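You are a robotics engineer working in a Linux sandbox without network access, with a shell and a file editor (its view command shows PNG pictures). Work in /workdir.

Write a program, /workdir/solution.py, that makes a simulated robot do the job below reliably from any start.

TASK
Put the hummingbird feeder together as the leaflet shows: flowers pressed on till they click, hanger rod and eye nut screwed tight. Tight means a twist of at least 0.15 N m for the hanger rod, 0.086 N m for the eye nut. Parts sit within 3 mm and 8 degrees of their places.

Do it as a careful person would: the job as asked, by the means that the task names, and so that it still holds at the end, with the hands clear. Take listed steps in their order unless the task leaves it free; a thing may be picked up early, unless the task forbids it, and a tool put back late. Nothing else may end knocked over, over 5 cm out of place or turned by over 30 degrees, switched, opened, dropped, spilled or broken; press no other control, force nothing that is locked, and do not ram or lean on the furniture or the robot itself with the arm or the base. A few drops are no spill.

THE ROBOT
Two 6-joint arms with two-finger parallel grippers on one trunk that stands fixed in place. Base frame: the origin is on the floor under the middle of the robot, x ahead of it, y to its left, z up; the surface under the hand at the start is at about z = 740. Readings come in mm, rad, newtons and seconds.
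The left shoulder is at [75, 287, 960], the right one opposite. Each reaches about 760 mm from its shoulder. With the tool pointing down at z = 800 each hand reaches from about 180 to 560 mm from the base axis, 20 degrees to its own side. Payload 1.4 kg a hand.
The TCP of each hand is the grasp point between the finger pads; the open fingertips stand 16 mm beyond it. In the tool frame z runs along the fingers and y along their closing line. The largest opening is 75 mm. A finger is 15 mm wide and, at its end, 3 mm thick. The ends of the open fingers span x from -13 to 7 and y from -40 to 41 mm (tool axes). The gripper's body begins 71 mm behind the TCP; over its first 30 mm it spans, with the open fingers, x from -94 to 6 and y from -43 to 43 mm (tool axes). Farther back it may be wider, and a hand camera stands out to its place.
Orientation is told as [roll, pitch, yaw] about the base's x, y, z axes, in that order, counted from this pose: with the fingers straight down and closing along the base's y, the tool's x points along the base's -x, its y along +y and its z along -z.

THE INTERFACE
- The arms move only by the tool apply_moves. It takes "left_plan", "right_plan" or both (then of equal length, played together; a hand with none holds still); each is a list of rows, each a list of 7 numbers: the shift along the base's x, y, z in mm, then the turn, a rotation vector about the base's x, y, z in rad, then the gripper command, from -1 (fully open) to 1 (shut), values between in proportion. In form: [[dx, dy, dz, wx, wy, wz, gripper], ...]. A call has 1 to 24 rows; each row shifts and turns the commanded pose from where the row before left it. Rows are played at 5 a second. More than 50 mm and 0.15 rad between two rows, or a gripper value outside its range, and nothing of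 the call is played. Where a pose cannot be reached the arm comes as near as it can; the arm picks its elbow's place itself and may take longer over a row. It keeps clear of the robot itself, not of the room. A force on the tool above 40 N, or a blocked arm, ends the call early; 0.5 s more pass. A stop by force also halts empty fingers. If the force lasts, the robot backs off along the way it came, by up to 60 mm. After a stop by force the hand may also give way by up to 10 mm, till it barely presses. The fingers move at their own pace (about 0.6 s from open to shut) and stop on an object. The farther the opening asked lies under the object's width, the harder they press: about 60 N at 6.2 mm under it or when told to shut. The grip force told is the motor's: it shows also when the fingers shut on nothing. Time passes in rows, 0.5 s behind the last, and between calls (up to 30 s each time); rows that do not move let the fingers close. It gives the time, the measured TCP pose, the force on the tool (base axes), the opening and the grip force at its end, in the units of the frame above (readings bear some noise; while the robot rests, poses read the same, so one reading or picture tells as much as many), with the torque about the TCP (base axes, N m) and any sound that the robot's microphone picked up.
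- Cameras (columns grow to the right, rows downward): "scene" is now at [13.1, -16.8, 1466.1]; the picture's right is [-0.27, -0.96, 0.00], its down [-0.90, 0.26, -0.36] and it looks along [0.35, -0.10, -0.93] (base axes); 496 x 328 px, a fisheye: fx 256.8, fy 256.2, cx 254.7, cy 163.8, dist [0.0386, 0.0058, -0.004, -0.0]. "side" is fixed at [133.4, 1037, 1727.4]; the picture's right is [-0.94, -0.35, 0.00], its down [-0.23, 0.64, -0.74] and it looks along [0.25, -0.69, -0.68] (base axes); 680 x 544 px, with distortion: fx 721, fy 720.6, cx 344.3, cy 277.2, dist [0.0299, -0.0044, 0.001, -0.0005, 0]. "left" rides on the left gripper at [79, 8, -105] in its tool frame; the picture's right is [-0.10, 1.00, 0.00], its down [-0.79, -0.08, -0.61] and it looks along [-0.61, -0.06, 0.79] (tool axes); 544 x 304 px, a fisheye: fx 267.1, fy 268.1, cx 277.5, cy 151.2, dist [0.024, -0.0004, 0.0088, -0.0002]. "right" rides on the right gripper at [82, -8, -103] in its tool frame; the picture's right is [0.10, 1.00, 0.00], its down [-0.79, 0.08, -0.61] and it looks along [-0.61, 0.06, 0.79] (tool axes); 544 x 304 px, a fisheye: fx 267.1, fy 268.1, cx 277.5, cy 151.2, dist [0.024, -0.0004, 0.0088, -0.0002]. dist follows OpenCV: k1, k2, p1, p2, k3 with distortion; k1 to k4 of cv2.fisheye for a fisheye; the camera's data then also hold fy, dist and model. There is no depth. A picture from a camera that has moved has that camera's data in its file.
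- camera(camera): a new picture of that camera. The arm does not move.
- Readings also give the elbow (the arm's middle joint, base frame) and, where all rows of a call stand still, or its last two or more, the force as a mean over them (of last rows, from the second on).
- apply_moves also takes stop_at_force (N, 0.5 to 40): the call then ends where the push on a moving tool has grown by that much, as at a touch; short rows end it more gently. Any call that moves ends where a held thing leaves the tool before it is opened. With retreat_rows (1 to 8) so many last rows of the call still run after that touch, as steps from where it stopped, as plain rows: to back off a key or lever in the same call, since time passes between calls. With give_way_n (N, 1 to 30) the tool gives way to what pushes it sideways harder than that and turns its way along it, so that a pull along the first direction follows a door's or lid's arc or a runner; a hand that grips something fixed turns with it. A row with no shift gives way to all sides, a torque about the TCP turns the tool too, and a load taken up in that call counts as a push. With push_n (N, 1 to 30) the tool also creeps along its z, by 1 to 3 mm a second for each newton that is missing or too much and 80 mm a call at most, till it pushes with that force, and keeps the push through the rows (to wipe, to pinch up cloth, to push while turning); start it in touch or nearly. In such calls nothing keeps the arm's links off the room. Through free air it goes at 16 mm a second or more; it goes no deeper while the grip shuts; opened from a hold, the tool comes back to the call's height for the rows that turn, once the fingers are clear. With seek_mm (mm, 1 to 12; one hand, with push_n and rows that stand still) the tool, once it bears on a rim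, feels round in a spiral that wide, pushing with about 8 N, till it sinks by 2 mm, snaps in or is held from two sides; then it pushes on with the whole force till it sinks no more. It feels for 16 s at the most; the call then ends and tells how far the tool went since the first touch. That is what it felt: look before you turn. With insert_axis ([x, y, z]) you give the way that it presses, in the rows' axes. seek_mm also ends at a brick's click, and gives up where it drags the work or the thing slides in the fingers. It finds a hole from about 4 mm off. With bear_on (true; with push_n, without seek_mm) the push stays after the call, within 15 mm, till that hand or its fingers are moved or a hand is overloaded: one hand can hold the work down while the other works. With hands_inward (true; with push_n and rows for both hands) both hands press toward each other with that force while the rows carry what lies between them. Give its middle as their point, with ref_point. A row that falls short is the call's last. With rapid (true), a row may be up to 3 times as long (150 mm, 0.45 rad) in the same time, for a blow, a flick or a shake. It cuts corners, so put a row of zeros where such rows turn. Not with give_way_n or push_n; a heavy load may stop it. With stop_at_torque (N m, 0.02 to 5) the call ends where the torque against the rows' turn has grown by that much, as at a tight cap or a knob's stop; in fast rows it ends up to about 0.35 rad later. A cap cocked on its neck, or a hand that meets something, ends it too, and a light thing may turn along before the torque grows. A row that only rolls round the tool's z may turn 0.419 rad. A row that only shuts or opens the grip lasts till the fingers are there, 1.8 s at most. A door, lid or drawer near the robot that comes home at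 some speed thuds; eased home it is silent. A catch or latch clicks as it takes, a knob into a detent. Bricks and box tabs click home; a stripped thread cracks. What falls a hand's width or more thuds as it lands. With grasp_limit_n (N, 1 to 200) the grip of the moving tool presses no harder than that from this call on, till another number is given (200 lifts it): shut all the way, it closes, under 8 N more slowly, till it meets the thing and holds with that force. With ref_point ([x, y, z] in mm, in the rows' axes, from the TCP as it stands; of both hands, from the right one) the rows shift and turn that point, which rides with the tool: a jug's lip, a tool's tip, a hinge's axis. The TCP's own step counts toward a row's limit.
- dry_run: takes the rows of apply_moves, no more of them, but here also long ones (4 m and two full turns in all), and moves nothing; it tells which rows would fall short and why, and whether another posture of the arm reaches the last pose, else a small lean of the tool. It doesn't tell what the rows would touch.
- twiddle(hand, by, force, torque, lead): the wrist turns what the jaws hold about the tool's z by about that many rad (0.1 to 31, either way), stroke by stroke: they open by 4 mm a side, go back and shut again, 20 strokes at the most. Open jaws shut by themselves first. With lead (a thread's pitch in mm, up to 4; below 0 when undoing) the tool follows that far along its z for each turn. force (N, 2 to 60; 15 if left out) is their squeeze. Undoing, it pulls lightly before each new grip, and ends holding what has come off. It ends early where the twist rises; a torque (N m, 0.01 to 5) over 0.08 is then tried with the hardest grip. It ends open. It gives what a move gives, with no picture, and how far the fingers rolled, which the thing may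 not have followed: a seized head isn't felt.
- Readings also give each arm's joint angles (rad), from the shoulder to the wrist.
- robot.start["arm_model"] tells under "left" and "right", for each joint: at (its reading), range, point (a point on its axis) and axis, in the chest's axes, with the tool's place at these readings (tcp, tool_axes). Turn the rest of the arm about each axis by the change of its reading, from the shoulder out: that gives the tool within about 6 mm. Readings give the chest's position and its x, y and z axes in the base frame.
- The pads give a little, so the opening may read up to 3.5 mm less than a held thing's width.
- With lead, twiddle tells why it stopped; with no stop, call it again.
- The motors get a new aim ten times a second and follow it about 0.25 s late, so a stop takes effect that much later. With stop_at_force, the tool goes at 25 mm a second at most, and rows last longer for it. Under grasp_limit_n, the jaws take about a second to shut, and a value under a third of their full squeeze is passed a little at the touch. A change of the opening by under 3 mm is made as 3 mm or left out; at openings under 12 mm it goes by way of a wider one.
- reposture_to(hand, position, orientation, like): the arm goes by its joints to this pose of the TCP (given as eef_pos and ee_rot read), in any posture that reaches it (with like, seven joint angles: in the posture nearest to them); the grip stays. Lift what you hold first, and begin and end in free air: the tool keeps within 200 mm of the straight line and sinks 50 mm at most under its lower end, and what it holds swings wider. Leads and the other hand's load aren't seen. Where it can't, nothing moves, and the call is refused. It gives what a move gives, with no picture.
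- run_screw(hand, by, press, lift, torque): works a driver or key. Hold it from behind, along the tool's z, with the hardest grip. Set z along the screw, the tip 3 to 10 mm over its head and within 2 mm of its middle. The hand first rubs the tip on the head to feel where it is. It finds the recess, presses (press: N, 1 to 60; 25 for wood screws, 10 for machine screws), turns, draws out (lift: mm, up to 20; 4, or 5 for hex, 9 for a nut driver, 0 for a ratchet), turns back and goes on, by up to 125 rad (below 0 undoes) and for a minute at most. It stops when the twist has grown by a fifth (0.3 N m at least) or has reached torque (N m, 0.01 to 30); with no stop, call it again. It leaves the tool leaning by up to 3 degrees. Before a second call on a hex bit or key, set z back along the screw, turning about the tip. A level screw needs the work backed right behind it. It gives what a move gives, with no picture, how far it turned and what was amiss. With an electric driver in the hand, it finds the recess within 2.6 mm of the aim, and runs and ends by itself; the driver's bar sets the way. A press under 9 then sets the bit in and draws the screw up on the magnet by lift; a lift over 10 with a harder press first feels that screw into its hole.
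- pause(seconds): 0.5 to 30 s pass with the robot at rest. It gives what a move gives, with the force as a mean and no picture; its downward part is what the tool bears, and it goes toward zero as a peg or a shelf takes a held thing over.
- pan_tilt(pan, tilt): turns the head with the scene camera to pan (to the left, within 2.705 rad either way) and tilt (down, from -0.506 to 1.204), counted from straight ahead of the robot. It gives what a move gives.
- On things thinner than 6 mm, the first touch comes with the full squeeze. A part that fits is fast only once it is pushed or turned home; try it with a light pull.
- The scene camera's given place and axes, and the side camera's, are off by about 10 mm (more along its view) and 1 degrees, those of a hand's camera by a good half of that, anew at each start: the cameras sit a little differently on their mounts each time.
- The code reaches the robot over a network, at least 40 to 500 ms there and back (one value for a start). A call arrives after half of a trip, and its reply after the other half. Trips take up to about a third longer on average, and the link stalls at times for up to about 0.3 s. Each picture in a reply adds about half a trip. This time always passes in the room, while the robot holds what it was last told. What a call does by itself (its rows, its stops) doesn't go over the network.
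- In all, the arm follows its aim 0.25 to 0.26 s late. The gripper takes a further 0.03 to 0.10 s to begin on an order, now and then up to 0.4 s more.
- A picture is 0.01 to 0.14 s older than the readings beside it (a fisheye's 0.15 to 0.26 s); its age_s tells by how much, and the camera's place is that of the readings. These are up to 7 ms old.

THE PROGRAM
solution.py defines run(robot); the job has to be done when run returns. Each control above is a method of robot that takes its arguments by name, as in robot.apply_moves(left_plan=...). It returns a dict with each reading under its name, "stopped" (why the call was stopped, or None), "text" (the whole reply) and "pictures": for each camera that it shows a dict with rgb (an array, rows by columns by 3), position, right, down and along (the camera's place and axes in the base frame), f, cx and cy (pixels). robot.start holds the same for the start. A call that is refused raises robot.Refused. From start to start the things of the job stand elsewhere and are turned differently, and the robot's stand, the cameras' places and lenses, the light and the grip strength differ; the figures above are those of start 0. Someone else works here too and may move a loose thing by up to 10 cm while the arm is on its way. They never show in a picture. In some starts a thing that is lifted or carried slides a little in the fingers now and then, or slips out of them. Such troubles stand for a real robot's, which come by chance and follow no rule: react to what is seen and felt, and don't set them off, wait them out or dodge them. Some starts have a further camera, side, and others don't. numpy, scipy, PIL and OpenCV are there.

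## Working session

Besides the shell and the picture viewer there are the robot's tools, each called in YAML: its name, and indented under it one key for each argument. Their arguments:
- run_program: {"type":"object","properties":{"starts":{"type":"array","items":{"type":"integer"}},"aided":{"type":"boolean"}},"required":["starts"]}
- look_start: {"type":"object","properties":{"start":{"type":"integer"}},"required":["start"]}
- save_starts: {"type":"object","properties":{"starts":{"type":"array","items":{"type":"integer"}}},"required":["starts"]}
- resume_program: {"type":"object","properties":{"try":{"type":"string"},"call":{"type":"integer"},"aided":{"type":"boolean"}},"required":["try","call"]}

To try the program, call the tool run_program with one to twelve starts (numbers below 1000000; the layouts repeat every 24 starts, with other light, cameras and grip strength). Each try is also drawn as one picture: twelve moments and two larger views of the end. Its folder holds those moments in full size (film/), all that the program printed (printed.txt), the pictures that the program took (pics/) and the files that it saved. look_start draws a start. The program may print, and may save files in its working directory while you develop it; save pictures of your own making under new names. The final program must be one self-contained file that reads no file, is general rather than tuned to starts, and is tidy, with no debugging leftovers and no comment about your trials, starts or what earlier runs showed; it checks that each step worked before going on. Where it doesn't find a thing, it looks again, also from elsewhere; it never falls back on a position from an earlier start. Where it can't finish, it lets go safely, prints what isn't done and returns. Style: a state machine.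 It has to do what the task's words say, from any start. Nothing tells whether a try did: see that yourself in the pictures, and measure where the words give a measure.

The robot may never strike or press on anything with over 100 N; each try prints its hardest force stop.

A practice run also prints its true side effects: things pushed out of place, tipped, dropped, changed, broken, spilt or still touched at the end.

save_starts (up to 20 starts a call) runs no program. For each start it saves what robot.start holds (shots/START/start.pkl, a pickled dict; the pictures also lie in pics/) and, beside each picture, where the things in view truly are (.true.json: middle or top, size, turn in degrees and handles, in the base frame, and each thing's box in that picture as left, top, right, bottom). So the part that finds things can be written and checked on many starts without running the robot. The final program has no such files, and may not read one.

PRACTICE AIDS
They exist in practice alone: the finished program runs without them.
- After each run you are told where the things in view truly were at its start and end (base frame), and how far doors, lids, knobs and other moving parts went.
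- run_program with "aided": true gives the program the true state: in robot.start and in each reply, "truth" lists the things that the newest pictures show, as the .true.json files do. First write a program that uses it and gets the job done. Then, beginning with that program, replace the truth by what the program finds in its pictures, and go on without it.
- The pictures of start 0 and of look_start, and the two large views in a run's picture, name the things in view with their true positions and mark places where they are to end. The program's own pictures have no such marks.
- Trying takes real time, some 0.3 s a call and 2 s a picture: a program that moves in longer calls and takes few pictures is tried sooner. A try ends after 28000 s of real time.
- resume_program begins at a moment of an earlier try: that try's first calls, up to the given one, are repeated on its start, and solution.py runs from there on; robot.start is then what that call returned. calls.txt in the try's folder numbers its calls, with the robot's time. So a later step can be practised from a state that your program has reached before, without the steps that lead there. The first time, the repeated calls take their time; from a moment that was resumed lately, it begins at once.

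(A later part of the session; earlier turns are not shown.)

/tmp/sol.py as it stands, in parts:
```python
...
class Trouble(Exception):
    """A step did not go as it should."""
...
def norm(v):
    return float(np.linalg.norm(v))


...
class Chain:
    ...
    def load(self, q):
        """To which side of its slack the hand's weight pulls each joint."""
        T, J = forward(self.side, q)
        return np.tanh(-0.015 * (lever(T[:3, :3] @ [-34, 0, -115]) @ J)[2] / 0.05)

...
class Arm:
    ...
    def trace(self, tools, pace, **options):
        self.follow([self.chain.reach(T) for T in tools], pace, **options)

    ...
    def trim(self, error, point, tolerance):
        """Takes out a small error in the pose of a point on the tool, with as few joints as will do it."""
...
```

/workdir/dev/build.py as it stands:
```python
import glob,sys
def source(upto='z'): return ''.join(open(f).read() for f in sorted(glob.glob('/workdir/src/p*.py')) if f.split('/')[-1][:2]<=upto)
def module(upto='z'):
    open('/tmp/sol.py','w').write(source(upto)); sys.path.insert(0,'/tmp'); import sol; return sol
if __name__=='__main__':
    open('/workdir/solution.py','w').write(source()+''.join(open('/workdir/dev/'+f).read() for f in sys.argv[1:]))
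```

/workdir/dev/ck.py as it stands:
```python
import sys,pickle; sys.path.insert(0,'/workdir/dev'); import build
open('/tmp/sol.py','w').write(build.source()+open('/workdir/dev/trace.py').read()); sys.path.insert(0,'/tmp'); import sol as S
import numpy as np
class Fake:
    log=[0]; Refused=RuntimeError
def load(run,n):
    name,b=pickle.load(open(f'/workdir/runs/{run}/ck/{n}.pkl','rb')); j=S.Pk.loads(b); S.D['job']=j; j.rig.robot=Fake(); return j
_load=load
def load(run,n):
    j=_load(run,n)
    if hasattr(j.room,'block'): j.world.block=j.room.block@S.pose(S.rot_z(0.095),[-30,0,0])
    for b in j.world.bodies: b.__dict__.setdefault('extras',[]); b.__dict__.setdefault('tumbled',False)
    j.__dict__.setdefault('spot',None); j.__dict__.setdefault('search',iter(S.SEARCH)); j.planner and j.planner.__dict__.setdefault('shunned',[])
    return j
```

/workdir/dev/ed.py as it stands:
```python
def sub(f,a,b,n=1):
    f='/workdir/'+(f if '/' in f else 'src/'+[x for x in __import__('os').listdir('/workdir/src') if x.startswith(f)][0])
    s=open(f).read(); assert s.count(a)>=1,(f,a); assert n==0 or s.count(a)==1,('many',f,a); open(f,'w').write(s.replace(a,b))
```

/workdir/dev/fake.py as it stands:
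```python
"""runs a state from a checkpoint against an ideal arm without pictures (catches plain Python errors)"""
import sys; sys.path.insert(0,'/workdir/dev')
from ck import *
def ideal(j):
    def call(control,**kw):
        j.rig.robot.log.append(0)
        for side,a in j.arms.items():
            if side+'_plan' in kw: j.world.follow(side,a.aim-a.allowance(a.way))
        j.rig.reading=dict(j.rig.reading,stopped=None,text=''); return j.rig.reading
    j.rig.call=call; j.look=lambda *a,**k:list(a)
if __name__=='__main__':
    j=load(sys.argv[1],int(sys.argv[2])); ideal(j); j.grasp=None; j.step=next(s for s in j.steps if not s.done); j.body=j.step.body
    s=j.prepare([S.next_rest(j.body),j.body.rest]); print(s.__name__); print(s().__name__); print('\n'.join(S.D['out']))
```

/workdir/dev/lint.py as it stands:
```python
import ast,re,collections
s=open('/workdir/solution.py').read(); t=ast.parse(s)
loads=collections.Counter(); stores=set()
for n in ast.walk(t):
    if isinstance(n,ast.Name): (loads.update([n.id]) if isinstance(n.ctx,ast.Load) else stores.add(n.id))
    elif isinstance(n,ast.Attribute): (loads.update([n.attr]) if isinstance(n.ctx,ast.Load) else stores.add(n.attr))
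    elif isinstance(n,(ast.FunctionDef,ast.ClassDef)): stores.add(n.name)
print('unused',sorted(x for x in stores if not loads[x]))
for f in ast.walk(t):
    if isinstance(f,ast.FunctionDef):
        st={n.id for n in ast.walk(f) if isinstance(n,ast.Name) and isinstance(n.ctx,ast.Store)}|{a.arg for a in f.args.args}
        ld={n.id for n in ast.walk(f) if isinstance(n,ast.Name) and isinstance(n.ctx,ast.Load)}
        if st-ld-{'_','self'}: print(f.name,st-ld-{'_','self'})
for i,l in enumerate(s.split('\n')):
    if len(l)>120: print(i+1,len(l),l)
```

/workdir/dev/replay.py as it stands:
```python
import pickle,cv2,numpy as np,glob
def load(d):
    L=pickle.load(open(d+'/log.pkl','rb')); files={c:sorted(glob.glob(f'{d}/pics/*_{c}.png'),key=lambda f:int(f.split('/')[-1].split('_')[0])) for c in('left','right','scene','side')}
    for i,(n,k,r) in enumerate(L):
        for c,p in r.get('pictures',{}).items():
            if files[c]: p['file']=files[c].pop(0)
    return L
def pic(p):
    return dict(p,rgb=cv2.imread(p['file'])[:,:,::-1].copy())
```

```bash
cd /workdir && sed -n 255,295p src/p9_job.py; cat dev/ed.py
```

```text
        def up():
            return self.up if stays_on_side else rest_up(body.kind, self.rest, body.T[:3, :3])

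        def goal(height):
            resting = self.planner.resting(body, up())
            return pose(rot_z(rotvec(R @ resting[:3, :3].T)[2]), [*spot, height]) @ resting

        fitters = self.fitters()
        taker = arm.side if arm.side in fitters else fitters[0]
        spot, R = self.planner.berth(body, up(), self.rest, self.grasp.opening, taker, self.spot)
        self.go_to(goal(24))
        self.look(body)
        arm.glide(goal(4))
        arm.settle(goal(4), body.T[:3, 3], np.diag([4, 4, 2, 0.02, 0.02, 0.1]), tries=2)
        if arm.tool()[2, 3] > goal(12)[2, 3]:
            self.planner.shunned.append([*spot, TABLE_Z])
            raise Trouble(f"something is in the way of the {body.kind.name}")
        arm.glide(goal(-2.5), pace=0.06, free=False)
        self.release()
        tilt, height = body.kind.rests[self.rest]
        R = body.T[:3, :3]
        level = math.cos(tilt) * UP + math.sin(tilt) * unit(R[:, 2] * [1, 1, 0])
        world.place(body, pose(turn_onto(R[:, 2], level) @ R, [*body.T[:2, 3], TABLE_Z + height]),
                    3 * RESTING + FIRM + 0.05 * SPIN)
        body.rest, body.sure = self.rest, self.rest == 0
        self.withdraw(body)
        return self.inspect if body.lost else self.choose

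    def fit(self):
        """Brings the held part over its pin and lowers it there, feeling round for the pin if it misses."""
        step, body, arm = self.step, self.body, self.arm
        R = self.planner.fitting_turn(step, arm.side, body.T, [step.place(step.clear), step.place(step.seat)],
                                      self.grasp.opening, [body])
        if R is None:
            raise Trouble(f"the {body.kind.name} can't be fitted as it is held")
        aside = R[:2, 1] * (body.kind.radius + 25) * (body.kind in (COVER, GUARD))
        aside *= np.sign(aside @ (arm.tool()[:2, 3] - step.place(0)[:2]))
        self.rig.clicked = False
        for spread in (0.9, 1.8):
            self.go_to(self.upright(R, step.clear, aside))
            step.support.turn_known = False
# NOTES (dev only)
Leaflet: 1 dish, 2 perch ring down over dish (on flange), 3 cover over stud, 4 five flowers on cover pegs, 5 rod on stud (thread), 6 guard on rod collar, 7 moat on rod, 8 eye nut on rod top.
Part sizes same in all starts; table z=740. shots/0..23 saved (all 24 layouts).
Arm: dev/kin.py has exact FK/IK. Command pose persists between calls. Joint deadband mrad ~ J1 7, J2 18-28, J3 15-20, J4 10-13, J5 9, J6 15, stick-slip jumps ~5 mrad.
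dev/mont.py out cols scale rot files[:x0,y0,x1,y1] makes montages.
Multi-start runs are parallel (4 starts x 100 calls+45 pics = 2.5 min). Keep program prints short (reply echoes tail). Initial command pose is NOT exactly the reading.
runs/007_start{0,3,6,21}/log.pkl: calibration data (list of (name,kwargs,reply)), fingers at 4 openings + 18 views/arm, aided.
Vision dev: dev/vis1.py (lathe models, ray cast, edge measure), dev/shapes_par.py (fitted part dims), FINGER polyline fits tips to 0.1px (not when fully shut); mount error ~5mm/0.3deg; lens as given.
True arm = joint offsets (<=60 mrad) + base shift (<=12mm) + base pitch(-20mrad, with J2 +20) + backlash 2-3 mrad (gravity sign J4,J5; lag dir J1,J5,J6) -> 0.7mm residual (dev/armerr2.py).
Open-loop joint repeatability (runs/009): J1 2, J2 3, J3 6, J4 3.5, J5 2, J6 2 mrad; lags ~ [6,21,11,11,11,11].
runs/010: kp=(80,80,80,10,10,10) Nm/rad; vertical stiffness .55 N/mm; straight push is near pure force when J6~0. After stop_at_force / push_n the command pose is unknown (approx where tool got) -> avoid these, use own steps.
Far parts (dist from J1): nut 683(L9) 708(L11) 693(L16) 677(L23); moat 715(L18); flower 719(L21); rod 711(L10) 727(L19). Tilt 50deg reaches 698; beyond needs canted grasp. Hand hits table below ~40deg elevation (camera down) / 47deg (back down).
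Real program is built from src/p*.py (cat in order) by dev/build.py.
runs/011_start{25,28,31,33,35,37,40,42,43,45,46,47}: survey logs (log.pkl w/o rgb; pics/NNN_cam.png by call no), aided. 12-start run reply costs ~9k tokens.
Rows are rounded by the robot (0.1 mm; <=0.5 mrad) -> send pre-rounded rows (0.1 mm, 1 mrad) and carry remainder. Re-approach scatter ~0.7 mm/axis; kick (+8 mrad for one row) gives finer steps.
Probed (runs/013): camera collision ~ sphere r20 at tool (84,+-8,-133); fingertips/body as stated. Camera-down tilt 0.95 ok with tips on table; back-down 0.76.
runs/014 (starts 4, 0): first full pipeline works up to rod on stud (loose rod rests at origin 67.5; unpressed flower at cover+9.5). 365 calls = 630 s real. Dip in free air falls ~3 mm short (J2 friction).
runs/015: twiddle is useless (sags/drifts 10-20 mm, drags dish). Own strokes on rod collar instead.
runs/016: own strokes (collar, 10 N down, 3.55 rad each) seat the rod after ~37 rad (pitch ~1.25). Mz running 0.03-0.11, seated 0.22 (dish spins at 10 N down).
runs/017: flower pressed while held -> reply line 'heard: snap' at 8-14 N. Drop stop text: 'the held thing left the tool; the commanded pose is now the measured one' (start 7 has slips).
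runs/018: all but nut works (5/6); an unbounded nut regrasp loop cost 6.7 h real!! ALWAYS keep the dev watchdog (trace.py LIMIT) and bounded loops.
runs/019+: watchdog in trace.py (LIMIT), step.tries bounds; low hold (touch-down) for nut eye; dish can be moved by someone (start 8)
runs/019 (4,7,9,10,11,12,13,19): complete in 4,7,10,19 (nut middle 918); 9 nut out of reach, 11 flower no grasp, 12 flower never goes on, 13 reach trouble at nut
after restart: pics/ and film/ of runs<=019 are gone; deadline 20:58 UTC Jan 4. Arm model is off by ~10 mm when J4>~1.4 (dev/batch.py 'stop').
def sub(f,a,b,n=1):
    f='/workdir/'+(f if '/' in f else 'src/'+[x for x in __import__('os').listdir('/workdir/src') if x.startswith(f)][0])
    s=open(f).read(); assert s.count(a)>=1,(f,a); assert n==0 or s.count(a)==1,('many',f,a); open(f,'w').write(s.replace(a,b))
```

```bash
cd /workdir && ls runs | tail -15; sed -n 290,320p runs/043_start409/calls.txt | cut -c1-220; cat runs/043_start409/printed.txt
```

```text
042_start339
042_start340
042_start369
043_start400
043_start401
043_start402
043_start403
043_start404
043_start405
043_start406
043_start407
043_start408
043_start409
043_start410
043_start411
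290 615.9 s reposture_to
291 620.0 s apply_moves
292 624.0 s apply_moves
293 624.4 s camera
294 627.1 s apply_moves
295 629.4 s apply_moves
296 630.0 s camera
297 633.0 s apply_moves
298 633.5 s camera
299 639.2 s apply_moves
300 644.6 s apply_moves
301 650.0 s apply_moves
302 655.4 s apply_moves
303 660.8 s apply_moves
304 666.1 s apply_moves
305 670.6 s apply_moves
306 675.0 s apply_moves
307 680.2 s apply_moves
308 685.4 s apply_moves
309 690.6 s apply_moves
310 695.9 s apply_moves
311 701.7 s apply_moves
312 703.0 s reposture_to
313 705.0 s apply_moves
314 708.8 s apply_moves
315 711.1 s apply_moves
316 711.5 s camera
317 714.9 s apply_moves
318 715.3 s camera
319 717.8 s apply_moves
320 720.0 s apply_moves
Trouble: stopped in row 21 (right hand): the arm was blocked (hand on something outside); the commanded pose is now the measured one.
The feeder is put together.
```

```bash
cd /workdir && cat dev/trace.py; cat dev/again.py; grep -c . runs/042_start339/*.txt; ls runs/042_start339
```

```text
# DEV-ONLY tracing
import pickle, time, traceback, os, functools
np.set_printoptions(precision=1,suppress=True,linewidth=200)
LIMIT=[1150,4200]
class Watchdog(Exception): pass
class Logged:
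    def __init__(s, robot):
        s.t0 = time.time()
        s._r = robot; s.start = robot.start; s.Refused = robot.Refused; s.log = [('start', {}, s.slim(robot.start))]
    def slim(s, r):
        r = dict(r); r['pictures'] = {k: {a: b for a, b in p.items() if a != 'rgb'} for k, p in r.get('pictures', {}).items()}
        return r
    def __getattr__(s, n):
        if n.startswith('_'): raise AttributeError(n)
        f = getattr(s._r, n)
        def g(**kw):
            if len(s.log) > LIMIT[0] or time.time() - s.t0 > LIMIT[1]: raise Watchdog(f'watchdog after {len(s.log)} calls')
            r = f(**kw); s.log.append((n, kw, s.slim(r)))
            snd=[l for l in r['text'].split('\n') if n=='apply_moves' and not l.startswith(('left_','right_','chest','head ','t:','left joints','right joints','stop'))]
            if snd or r.get('stopped'): tr('   !!',snd,r.get('stopped'))
            return r
        return g
D={'job':None,'out':[],'base':0}
def ncall(): return len(D['job'].rig.robot.log)-1+D['base']
def tr(*a):
    D['out'].append(f"{ncall():4d} "+' '.join(str(x) for x in a))
def short(b): return b.kind.name.split()[-1][:4]+(str(D['job'].world.bodies.index(b)-2) if b.kind is FLOWER else '')
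def rel():
    j=D['job']; b=j.world.held()
    b=b or (j.step.body if j.step.body.fitted else None)
    if b is None or b is not j.step.body or j.step.support is None or (j.rest is not None and not b.fitted): return ''
    T=j.world.pose(b); p=T[:3,3]-j.step.place(0)
    return f"rel {p[0]:.2f} {p[1]:.2f} h {p[2]:.2f} tilt {T[0,2]*1e3:.0f} {T[1,2]*1e3:.0f}" if norm(p[:2])<30 else ''
def wrapm(cls,name,after):
    old=getattr(cls,name)
    @functools.wraps(old)
    def f(self,*a,**k):
        r=old(self,*a,**k); after(self,r,*a,**k); return r
    setattr(cls,name,f)
FITS=[]
wrapm(Sight,'fit',lambda s,r,view,cam,body,T,C: FITS.append((body,r)))
_study=Job.study
def study(self,view,first,any_rest):
    FITS.clear(); t=time.time(); r=_study(self,view,first,any_rest); d={}
    for b,f in FITS:
        if f.count and b in first: d.setdefault(b,[]).append(f)
    b=self.world.held()
    tr('  look',view.name,f'{time.time()-t:.1f}s',' '.join(f"{short(b)}:{v[0].score:.2f}/{v[0].count}/{v[0].surprise:.1f}"+('' if b in r else 'X') for b,v in d.items()),f'+{len(r)}',
       'lost '+','.join(short(b) for b in self.world.bodies if b.lost) if any(b.lost for b in self.world.bodies) else '',
       f"inhand {b.T[:3,3]} {b.T[:3,2]*1e3}" if b else '',rel())
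    return r
Job.study=study
def fz(a): return a.rig.reading.get(a.side+'_mean force',a.rig.reading[a.side+'_force'])
wrapm(Arm,'dip',lambda s,r,*a: tr('  dip',rel(),fz(s)))
wrapm(Arm,'settle',lambda s,r,goal,point,*a,**k: tr('  settled',difference(goal@pose(t=point),s.tool()@pose(t=point))*[1,1,1,1e3,1e3,1e3],rel()))
wrapm(Arm,'glide',lambda s,r,T,*a,**k: tr('  glide',difference(T,s.tool())[:3],rel(),fz(s)) if k.get('force') is not None or k.get('free')==False else 0)
wrapm(Arm,'set_fingers',lambda s,r,*a: tr('  fingers',s.span,s.opening,s.rig.reading[s.side+'_gripper_force'],rel()))
wrapm(Arm,'push',lambda s,r,q,f: tr('  push %.0f'%norm(f),rel(),fz(s)) if norm(f) else 0)
TW=[]
wrapm(Arm,'swivel',lambda s,r,*a,**k: TW.append('%.2f(%.0f)'%(s.twist(),fz(s)[2])) if 'force' in k else 0)
wrapm(Job,'screw',lambda s,r: (tr('  twists',' '.join(TW),'turned %.1f'%s.step.thread.turned,rel()),TW.clear()))
wrapm(Planner,'choose_site',lambda s,r,*a: tr('  site',s.site))
wrapm(Planner,'berth',lambda s,r,*a: tr('  berth',r[0],r[1][:,2]*10))
def state(name):
    old=getattr(Job,name)
    def f(self):
        g=self.grasp
        D['state']=name
        if name not in ('choose','make_room','screw') and not (name=='regrip' and self.step.thread and self.step.thread.turned>4): tr(name.upper(),short(self.body) if self.body else '',f"t={self.rig.reading['t']:.0f}",*((g.side,'rest',self.rest,'hold',g.hold.point,f'lean {math.acos(-g.R[2,2]):.2f} cant {g.R[2,1]:.2f} cost {g.cost:.1f}') if name in('pick','tow') else ()),self.draws if name=='tow' else '')
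        if name in ('choose','press','fit','regrip','set_down','recover','leave'):
            r=self.rig.robot; n=ncall(); self.rig.robot=None; rd=self.rig.reading; self.rig.reading=r.slim(rd)
            os.makedirs('ck',exist_ok=True); pickle.dump((name,Pk.dumps(self)),open(f'ck/{n}.pkl','wb')); self.rig.robot=r
        try: return old(self)
        except Exception as e: tr('TROUBLE',repr(e)); raise
    f.__name__=name; setattr(Job,name,f)
class Pk:
    """pickles with this module's classes and constants by name"""
    @staticmethod
    def table():
        G=globals(); t={k:v for k,v in G.items() if isinstance(v,(type,Kind)) and (isinstance(v,Kind) or v.__module__==Job.__module__)}
        t.update({f'hold {k.name} {i}':h for k,hs in HOLDS.items() for i,h in enumerate(hs)}); return t
    @staticmethod
    def dumps(o):
        import io,copyreg; ids={id(v):k for k,v in Pk.table().items()}; f=io.BytesIO()
        class P(pickle.Pickler):
            def persistent_id(s,x): return ids.get(id(x))
        P(f,2).dump(o); return f.getvalue()
    @staticmethod
    def loads(b):
        import io; t=Pk.table()
        class U(pickle.Unpickler):
            def persistent_load(s,k): return t.get(k)
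        return U(io.BytesIO(b)).load()
for _n in ('survey','choose','find','pick','set_down','fit','press','screw','recover','inspect','make_room','find_feeder','regrip','leave','finish','tow'):
    if hasattr(Job,_n): state(_n)
RESUME=None
def run(robot):
    robot=Logged(robot); t0=time.time()
    try:
        if RESUME:
            name,b=pickle.load(open(RESUME[0],'rb')); job=D['job']=Pk.loads(b); job.rig.robot=robot; D['base']=int(RESUME[0].split('/')[-1][:-4])
            if hasattr(job.room,'block'): job.world.block=job.room.block@pose(rot_z(0.095),[-30,0,0]); del job.room.block
            job.survey=getattr(job,RESUME[1] or name)
        else: job=D['job']=Job(robot)
        job.run()
        if job.world.block is not None: robot.pan_tilt(pan=azimuth(job.world.block[:3,3]),tilt=0.85); robot.camera(camera='scene')
    except Exception: tr(traceback.format_exc()); print(traceback.format_exc()[-500:])
    finally:
        tr('END t=%.0f'%D['job'].rig.reading['t'],' '.join(f'{short(b)}:{D["job"].world.pose(b)[:3,3]}' for b in D['job'].world.known() if b.kind is not FLOWER))
        pickle.dump(robot.log,open('log.pkl','wb')); open('trace.txt','w').write('\n'.join(D['out'])+'\n'); print(f'real {time.time()-t0:.0f}s cpu {time.process_time():.0f}s')
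# re-runs the program from a checkpoint on the logged replies (tolerant of differing call counts); prints its trace
import sys,os; sys.path.insert(0,'/workdir/dev')
from ovl import *
import replay
class End(Exception): pass
class Again:
    Refused=RuntimeError
    def __init__(s,run,n,last): s.L=replay.load('/workdir/runs/'+run); s.i=n; s.last=last; s.grip=None
    log=property(lambda s:range(s.i+1))
    def slim(s,r): return r
    def step(s):
        s.i+=1
        if s.i>s.last: raise End
        return s.L[s.i][2]
    def camera(s,camera):
        j=S.D['job']
        while s.L[s.i+1][0]!='camera':
            j.rig.reading=r=s.step()
            for x in S.SIDES: j.world.follow(x,S.joints_read(x,r))
        r=s.step(); return dict(r,pictures={k:replay.pic(p) for k,p in r['pictures'].items()})
    def move(s,**kw):
        j=S.D['job']; nxt=s.L[s.i+1]
        if 'grasp_limit_n' in kw:
            while 'grasp_limit_n' not in s.L[s.i+1][1]: s.step()
        elif nxt[0]=='camera' or 'grasp_limit_n' in nxt[1]: return j.rig.reading
        return s.step()
    apply_moves=reposture_to=pan_tilt=move
def again(run,n,last,state=None,prep=None):
    os.makedirs('/tmp/ag',exist_ok=True); os.chdir('/tmp/ag')
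    name=pickle.load(open(f'/workdir/runs/{run}/ck/{n}.pkl','rb'))[0]; j=load(run,n); j.rig.robot=Again(run,n,last); S.D['out'].clear()
    if prep: prep(j)
    j.survey=getattr(j,state or name)
    try: j.run()
    except End: pass
    return j
if __name__=='__main__':
    again(sys.argv[1],int(sys.argv[2]),int(sys.argv[3])); print('\n'.join(S.D['out']))
runs/042_start339/calls.txt:767
runs/042_start339/printed.txt:2
runs/042_start339/trace.txt:452
calls.txt
ck
film
film.png
log.pkl
pics
printed.txt
solution.py
trace.txt
```

```bash
cd /workdir && cat > dev/settles.py <<'E'
import sys,glob,pickle,re,numpy as np
out=[]
for d in sorted(sum([glob.glob(f'/workdir/runs/{r}_start*') for r in sys.argv[1:]],[])):
    try: L=pickle.load(open(d+'/log.pkl','rb'))
    except Exception: continue
    st=None; prev=None
    for l in open(d+'/trace.txt'):
        m=re.match(r'\s*(\d+) (\s*)(\S+)',l)
        if not m: continue
        n=int(m[1]); w=m[3]
        if w.isupper() and w!='TROUBLE': st=' '.join(l.split()[1:3])
        if w=='settled' and prev is not None:
            dd=max((np.array(L[n][2][s+'_eef_pos'])-L[prev][2][s+'_eef_pos'] for s in('left','right')),key=np.linalg.norm)
            out.append((np.linalg.norm(dd[:2]),dd[2],st,d.split('/')[-1],prev,n))
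        if w=='look': prev=n
out.sort(reverse=True)
print(len(out))
for o in out[:25]: print('%.1f %.1f'%o[:2],*o[2:])
E
python dev/settles.py 039 041 042
```

```text
Traceback (most recent call last):
  File "/workdir/dev/settles.py", line 13, in <module>
    dd=max((np.array(L[n][2][s+'_eef_pos'])-L[prev][2][s+'_eef_pos'] for s in('left','right')),key=np.linalg.norm)
  File "/workdir/dev/settles.py", line 13, in <genexpr>
    dd=max((np.array(L[n][2][s+'_eef_pos'])-L[prev][2][s+'_eef_pos'] for s in('left','right')),key=np.linalg.norm)
                                            ~~~~~~~~~~^^^^^^^^^^^^^^
KeyError: 'left_eef_pos'
```

```bash
cd /workdir && sed -i "s/            dd=max/            while 'left_eef_pos' not in L[prev][2]: prev-=1\n            while 'left_eef_pos' not in L[n][2]: n-=1\n            dd=max/" dev/settles.py && python dev/settles.py 039 041 042
```

```text
1940
16.5 -19.0 SET_DOWN moat 039_start317 550 552
13.1 -24.7 SET_DOWN rod 039_start314 337 339
10.7 -17.0 SET_DOWN rod 041_start323 356 358
10.5 -23.2 SET_DOWN flow5 039_start295 139 141
9.4 -25.6 SET_DOWN flow2 039_start319 162 164
9.3 -8.8 SET_DOWN nut 042_start340 553 556
8.6 -19.0 SET_DOWN rod 041_start347 393 397
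7.9 -10.8 TOW nut 042_start369 620 626
7.8 -17.5 SET_DOWN rod 039_start319 329 332
7.6 -29.5 SET_DOWN flow1 042_start330 312 314
7.5 -13.9 SET_DOWN rod 042_start339 334 337
7.5 -16.1 SET_DOWN dish 039_start312 49 52
7.3 -4.8 SET_DOWN dish 039_start318 75 77
7.2 1.8 FIT cove 039_start295 102 111
7.1 -25.1 SET_DOWN moat 042_start330 602 604
6.9 2.3 PICK flow3 039_start314 201 206
6.8 -7.2 SET_DOWN nut 041_start347 650 653
6.8 -20.2 SET_DOWN flow2 042_start369 313 315
6.8 -23.1 SET_DOWN flow5 039_start312 265 268
6.7 -20.0 SET_DOWN dish 042_start330 47 49
6.7 -18.0 SET_DOWN dish 042_start332 73 76
6.4 -15.6 SET_DOWN rod 042_start327 396 401
6.3 2.4 PICK cove 039_start295 89 94
6.3 -4.5 PICK flow2 039_start319 174 179
6.3 -19.2 SET_DOWN cove 039_start318 48 50
```

```bash
cd /workdir && python - <<'E'
import sys; sys.path.insert(0,'dev')
from ed import sub
sub('p7','''                break
            self.trim(error, at[:3, 3], tolerance)
''','''                break
            if norm(error[:2]) > LONGEST_TRIM:
                raise Trouble("the hand's goal is no longer under it")
            self.trim(error, at[:3, 3], tolerance)
''')
sub('p7','''STALE_ROWS = 180
''','''STALE_ROWS = 180
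LONGEST_TRIM = 15  # a longer way has to be planned, since a trim doesn't keep clear of things
''')
E
python dev/build.py trace.py && timeout 500 python dev/fake.py 039_start297 593 | tail -20; ls runs/042_start339/ck | sort -n | head -30 | tr '\n' ' '
```

```text
tow
31.pkl 45.pkl 54.pkl 69.pkl 83.pkl 86.pkl 100.pkl 108.pkl 111.pkl 123.pkl 133.pkl 135.pkl 138.pkl 141.pkl 155.pkl 164.pkl 175.pkl 184.pkl 186.pkl 189.pkl 200.pkl 209.pkl 212.pkl 215.pkl 230.pkl 237.pkl 253.pkl 269.pkl 271.pkl 274.pkl Traceback (most recent call last):
  File "/workdir/dev/fake.py", line 13, in <module>
    s=j.prepare([S.next_rest(j.body),j.body.rest]); print(s.__name__); print(s().__name__); print('\n'.join(S.D['out']))
                                                                             ~^^
  File "/tmp/sol.py", line 2613, in f
    try: return old(self)
                ~~~^^^^^^
  File "/tmp/sol.py", line 2121, in tow
    body, grasp, arm = self.body, self.grasp, self.use(self.grasp.side)
                                              ~~~~~~~~^^^^^^^^^^^^^^^^^
  File "/tmp/sol.py", line 2487, in use
    self.go(stance(self.arm.side, *PARKED))
    ~~~~~~~^^^^^^^^^^^^^^^^^^^^^^^^^^^^^^^^
  File "/tmp/sol.py", line 2496, in go
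    arm.follow(path, pace=0.5 if load else 0.8)
    ~~~~~~~~~~^^^^^^^^^^^^^^^^^^^^^^^^^^^^^^^^^
  File "/tmp/sol.py", line 1469, in follow
    self.play(aims + aims[-1:])
    ~~~~~~~~~^^^^^^^^^^^^^^^^^^
  File "/tmp/sol.py", line 1434, in play
    raise Trouble(stop)
sol.Trouble: {'stopped': None, 'text': '', 't': 1177.4, 'left_eef_pos': [158.0, 530.6, 1002.8], 'left_ee_rot': [0.012, -0.003, 1.148], 'left_force': [1.7, 3.3, 1.2], 'left_moment': [0.05, 0.0, -0.03], 'left_gripper_width': 37.8, 'left_gripper_force': 0.1, 'left_joint angles': [-1.159, 0.084, 0.0, 1.648, 1.407, 1.583, -0.01], 'left_elbow': [77.1, 339.2, 1223.0], 'right_eef_pos': [291.6, 6.6, 928.4], 'right_ee_rot': [-0.012, -0.049, 0.941], 'right_force': [-0.4, -1.2, -2.4], 'right_moment': [0.0, -0.03, 0.02], 'right_gripper_width': 59.6, 'right_gripper_force': 0.0, 'right_joint angles': [0.93, 0.579, 0.0, 1.272, 1.243, 1.583, -0.01], 'right_elbow': [158.0, -167.8, 1181.0], "right joints allow a turn about the tool's z of": [2.094, -2.094], 'chest position': [0.0, -0.0, 959.9], 'chest axes': [[1.0, 0.0, 0.0], [0.0, 1.0, 0.0], [0.0, 0.0, 1.0]], 'head pan, tilt': [-0.4, 0.998], 'pictures': {}}
```

```bash
cd /workdir && cat dev/fake.py; timeout 500 python dev/again.py 042_start339 141 215 | cut -c1-170 | tail -50
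```

```text
"""runs a state from a checkpoint against an ideal arm without pictures (catches plain Python errors)"""
import sys; sys.path.insert(0,'/workdir/dev')
from ck import *
def ideal(j):
    def call(control,**kw):
        j.rig.robot.log.append(0)
        for side,a in j.arms.items():
            if side+'_plan' in kw: j.world.follow(side,a.aim-a.allowance(a.way))
        j.rig.reading=dict(j.rig.reading,stopped=None,text=''); return j.rig.reading
    j.rig.call=call; j.look=lambda *a,**k:list(a)
if __name__=='__main__':
    j=load(sys.argv[1],int(sys.argv[2])); ideal(j); j.grasp=None; j.step=next(s for s in j.steps if not s.done); j.body=j.step.body
    s=j.prepare([S.next_rest(j.body),j.body.rest]); print(s.__name__); print(s().__name__); print('\n'.join(S.D['out']))
 155 SET_DOWN flow2 t=326 
 155   berth [ 470 -140] [ 6.8  2.5 -6.9]
 158   look right 0.1s flow2:0.70/77/0.3 +5  inhand [13.1  0.1 19.6] [-725.4   -1.  -688.3] 
 160   settled [-1.  -0.7  0.5 -5.4  7.3 -2.7] 
 161   glide [-2.1 -1.  -2.2]  [-2.9, -1.6, 3.4]
 162   fingers 40.0 39.8 0.1 
 164   look right 0.1s flow2:0.82/102/0.7 +6   
 164 PICK flow2 t=346 right rest None hold [ 0.   0.  17.5] lean 0.00 cant 0.00 cost 0.0 
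 167   look right 0.1s flow2:0.62/73/0.5 +3   
 170   look right 0.0s flow2:0.77/82/0.7 +2   
 171   glide [0.3 0.7 0.6]  [-0.3, 0.5, 2.1]
 172   look right 0.0s flow2:0.76/97/1.0 +2   
 172   settled [ 0.2  0.4 -0.5 -0.7 -3.9  1. ] 
 173   fingers 0.0 25.9 35.9 
 174   glide [2.6 0.8 3.9]  [1.4, 0.4, -1.6]
 175   look right 0.0s flow2:0.79/53/0.8 +2  inhand [-0.  -0.2 22.6] [   3.3   10.8 -999.9] 
 175 FIT flow2 t=370 
 177   look right 0.9s cove:0.86/35/2.0 flow2:0.76/52/1.2 +3  inhand [ 0.1 -0.2 22.7] [  -9.6   12.7 -999.9] rel 1.35 0.37 h 28.44 tilt 13 3
 180   look right 0.1s cove:0.86/43/1.5 flow2:0.69/51/0.5 +3  inhand [ 0.  -0.2 22.7] [  -9.9   13.9 -999.9] rel 1.90 -1.32 h 20.61 tilt -3 4
 182   settled [ 0.2  0.6  1.1  8.7 -3.5 75.5] rel 0.86 0.64 h 17.29 tilt 4 9
 183   dip rel -0.72 -1.26 h 10.76 tilt 14 20 [-1.4, -1.1, 0.9]
 184   glide [-0.4  0.1 -1.7] rel -0.36 -1.32 h 9.17 tilt 3 -3 [3.3, 3.1, 1.7]
 184 PRESS flow2 t=392 
 185   push 10 rel -0.60 -2.23 h 6.87 tilt 2 -1 [1.7, 2.6, 8.8]
 186 LEAVE flow2 t=396 
 187   fingers 40.0 40.0 0.0 rel -0.40 -1.52 h 7.80 tilt 2 -4
 189   look right 0.1s cove:0.92/46/1.3 flow2:0.75/76/1.4 +3   rel -0.15 -0.20 h 7.91 tilt 1 4
 189 PICK flow4 t=401 right rest None hold [ 0.   0.  17.5] lean 0.00 cant 0.00 cost 0.0 
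 192   look right 0.1s flow4:0.57/74/0.9 +2   
 195   look right 0.0s flow4:0.79/82/0.4 +2   
 196   glide [0.9 0.6 0.3]  [-0.4, 0.2, 1.8]
 197   look right 0.0s flow4:0.77/97/0.2 +2   
 197   settled [ 0.9  0.6 -0.7  0.5 -2.6  2.7] 
 198   fingers 0.0 25.9 36.1 
 199   glide [ 0.7 -0.4  0. ]  [-0.4, -0.8, -2.0]
 200   look right 0.0s flow4:0.76/60/1.4 +2  inhand [-0.8  0.1 23.8] [ -25.5   -0.6 -999.7] 
 200 FIT flow4 t=422 
 203   look right 1.2s cove:0.81/34/3.0 flow4:0.74/57/1.3 +3  inhand [-0.8 -0.1 23.8] [ -33.1    7.7 -999.4] rel -1.52 2.06 h 28.66 tilt -5 10
 206   look right 0.1s cove:0.87/58/2.2 flow4:0.76/57/1.0 +3  inhand [-0.8 -0.1 23.9] [ -37.6    3.  -999.3] rel 1.18 -1.81 h 21.23 tilt 6 2
 207   settled [ 0.5  0.5  1.2 -3.9 -7.5 47.1] rel 0.39 0.97 h 17.21 tilt 7 -4
 208   dip rel -1.34 -2.19 h 8.86 tilt 19 16 [-0.9, -2.0, 2.9]
 209   glide [-0.3 -0.1 -1.6] rel -1.14 -2.03 h 9.13 tilt 4 -4 [2.7, 4.0, 1.6]
 209 PRESS flow4 t=446 
 210   push 10 rel -1.00 -2.43 h 7.70 tilt 4 -3 [0.7, 1.1, 8.0]
 211   push 16 rel -0.85 -2.21 h 6.47 tilt 2 -4 [-2.3, -0.8, 12.8]
 212 LEAVE flow4 t=452 
 213   fingers 40.0 40.0 0.1 rel -0.78 -1.85 h 7.51 tilt 2 -6
 215   look right 0.1s cove:0.86/67/3.3 flow4:0.74/75/1.6 +3   rel -0.33 -0.87 h 8.55 tilt 6 -3
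 215 PICK flow5 t=457 right rest 0 hold [ 0.   0.  17.5] lean 0.50 cant 0.00 cost 0.8 
 216 TROUBLE End()
```

```bash
cd /workdir && sed -i "s/text=''); return j.rig.reading/text=''); return ''/" dev/fake.py && timeout 300 python dev/fake.py 039_start297 593 | tail -8 | cut -c1-150; cp -r src bak/src_044 && python dev/build.py && python dev/lint.py && wc -l solution.py
```

```text
inspect
   0 TOW nut t=1177 left rest 1 hold [ 0.   1.9 32.6] lean 0.88 cant -0.23 cost 0.0 [array([  0.3, -40. ,  -0. ]), array([-79.7, -40.7,   0. ])]
   8   glide [-0. -0.  0.]  [1.7, 3.3, 1.2]
   8   settled [-0. -0.  0. -0. -0. -0.] 
   9   dip  [1.7, 3.3, 1.2]
  10   glide [18.5 -0.6 28.6]  [1.7, 3.3, 1.2]
  13   glide [20.  -1.3 25.9]  [1.7, 3.3, 1.2]
  14   glide [-0.7  0.  -0.5]  [1.7, 3.3, 1.2]
unused ['_', '__init__']
2538 solution.py
```

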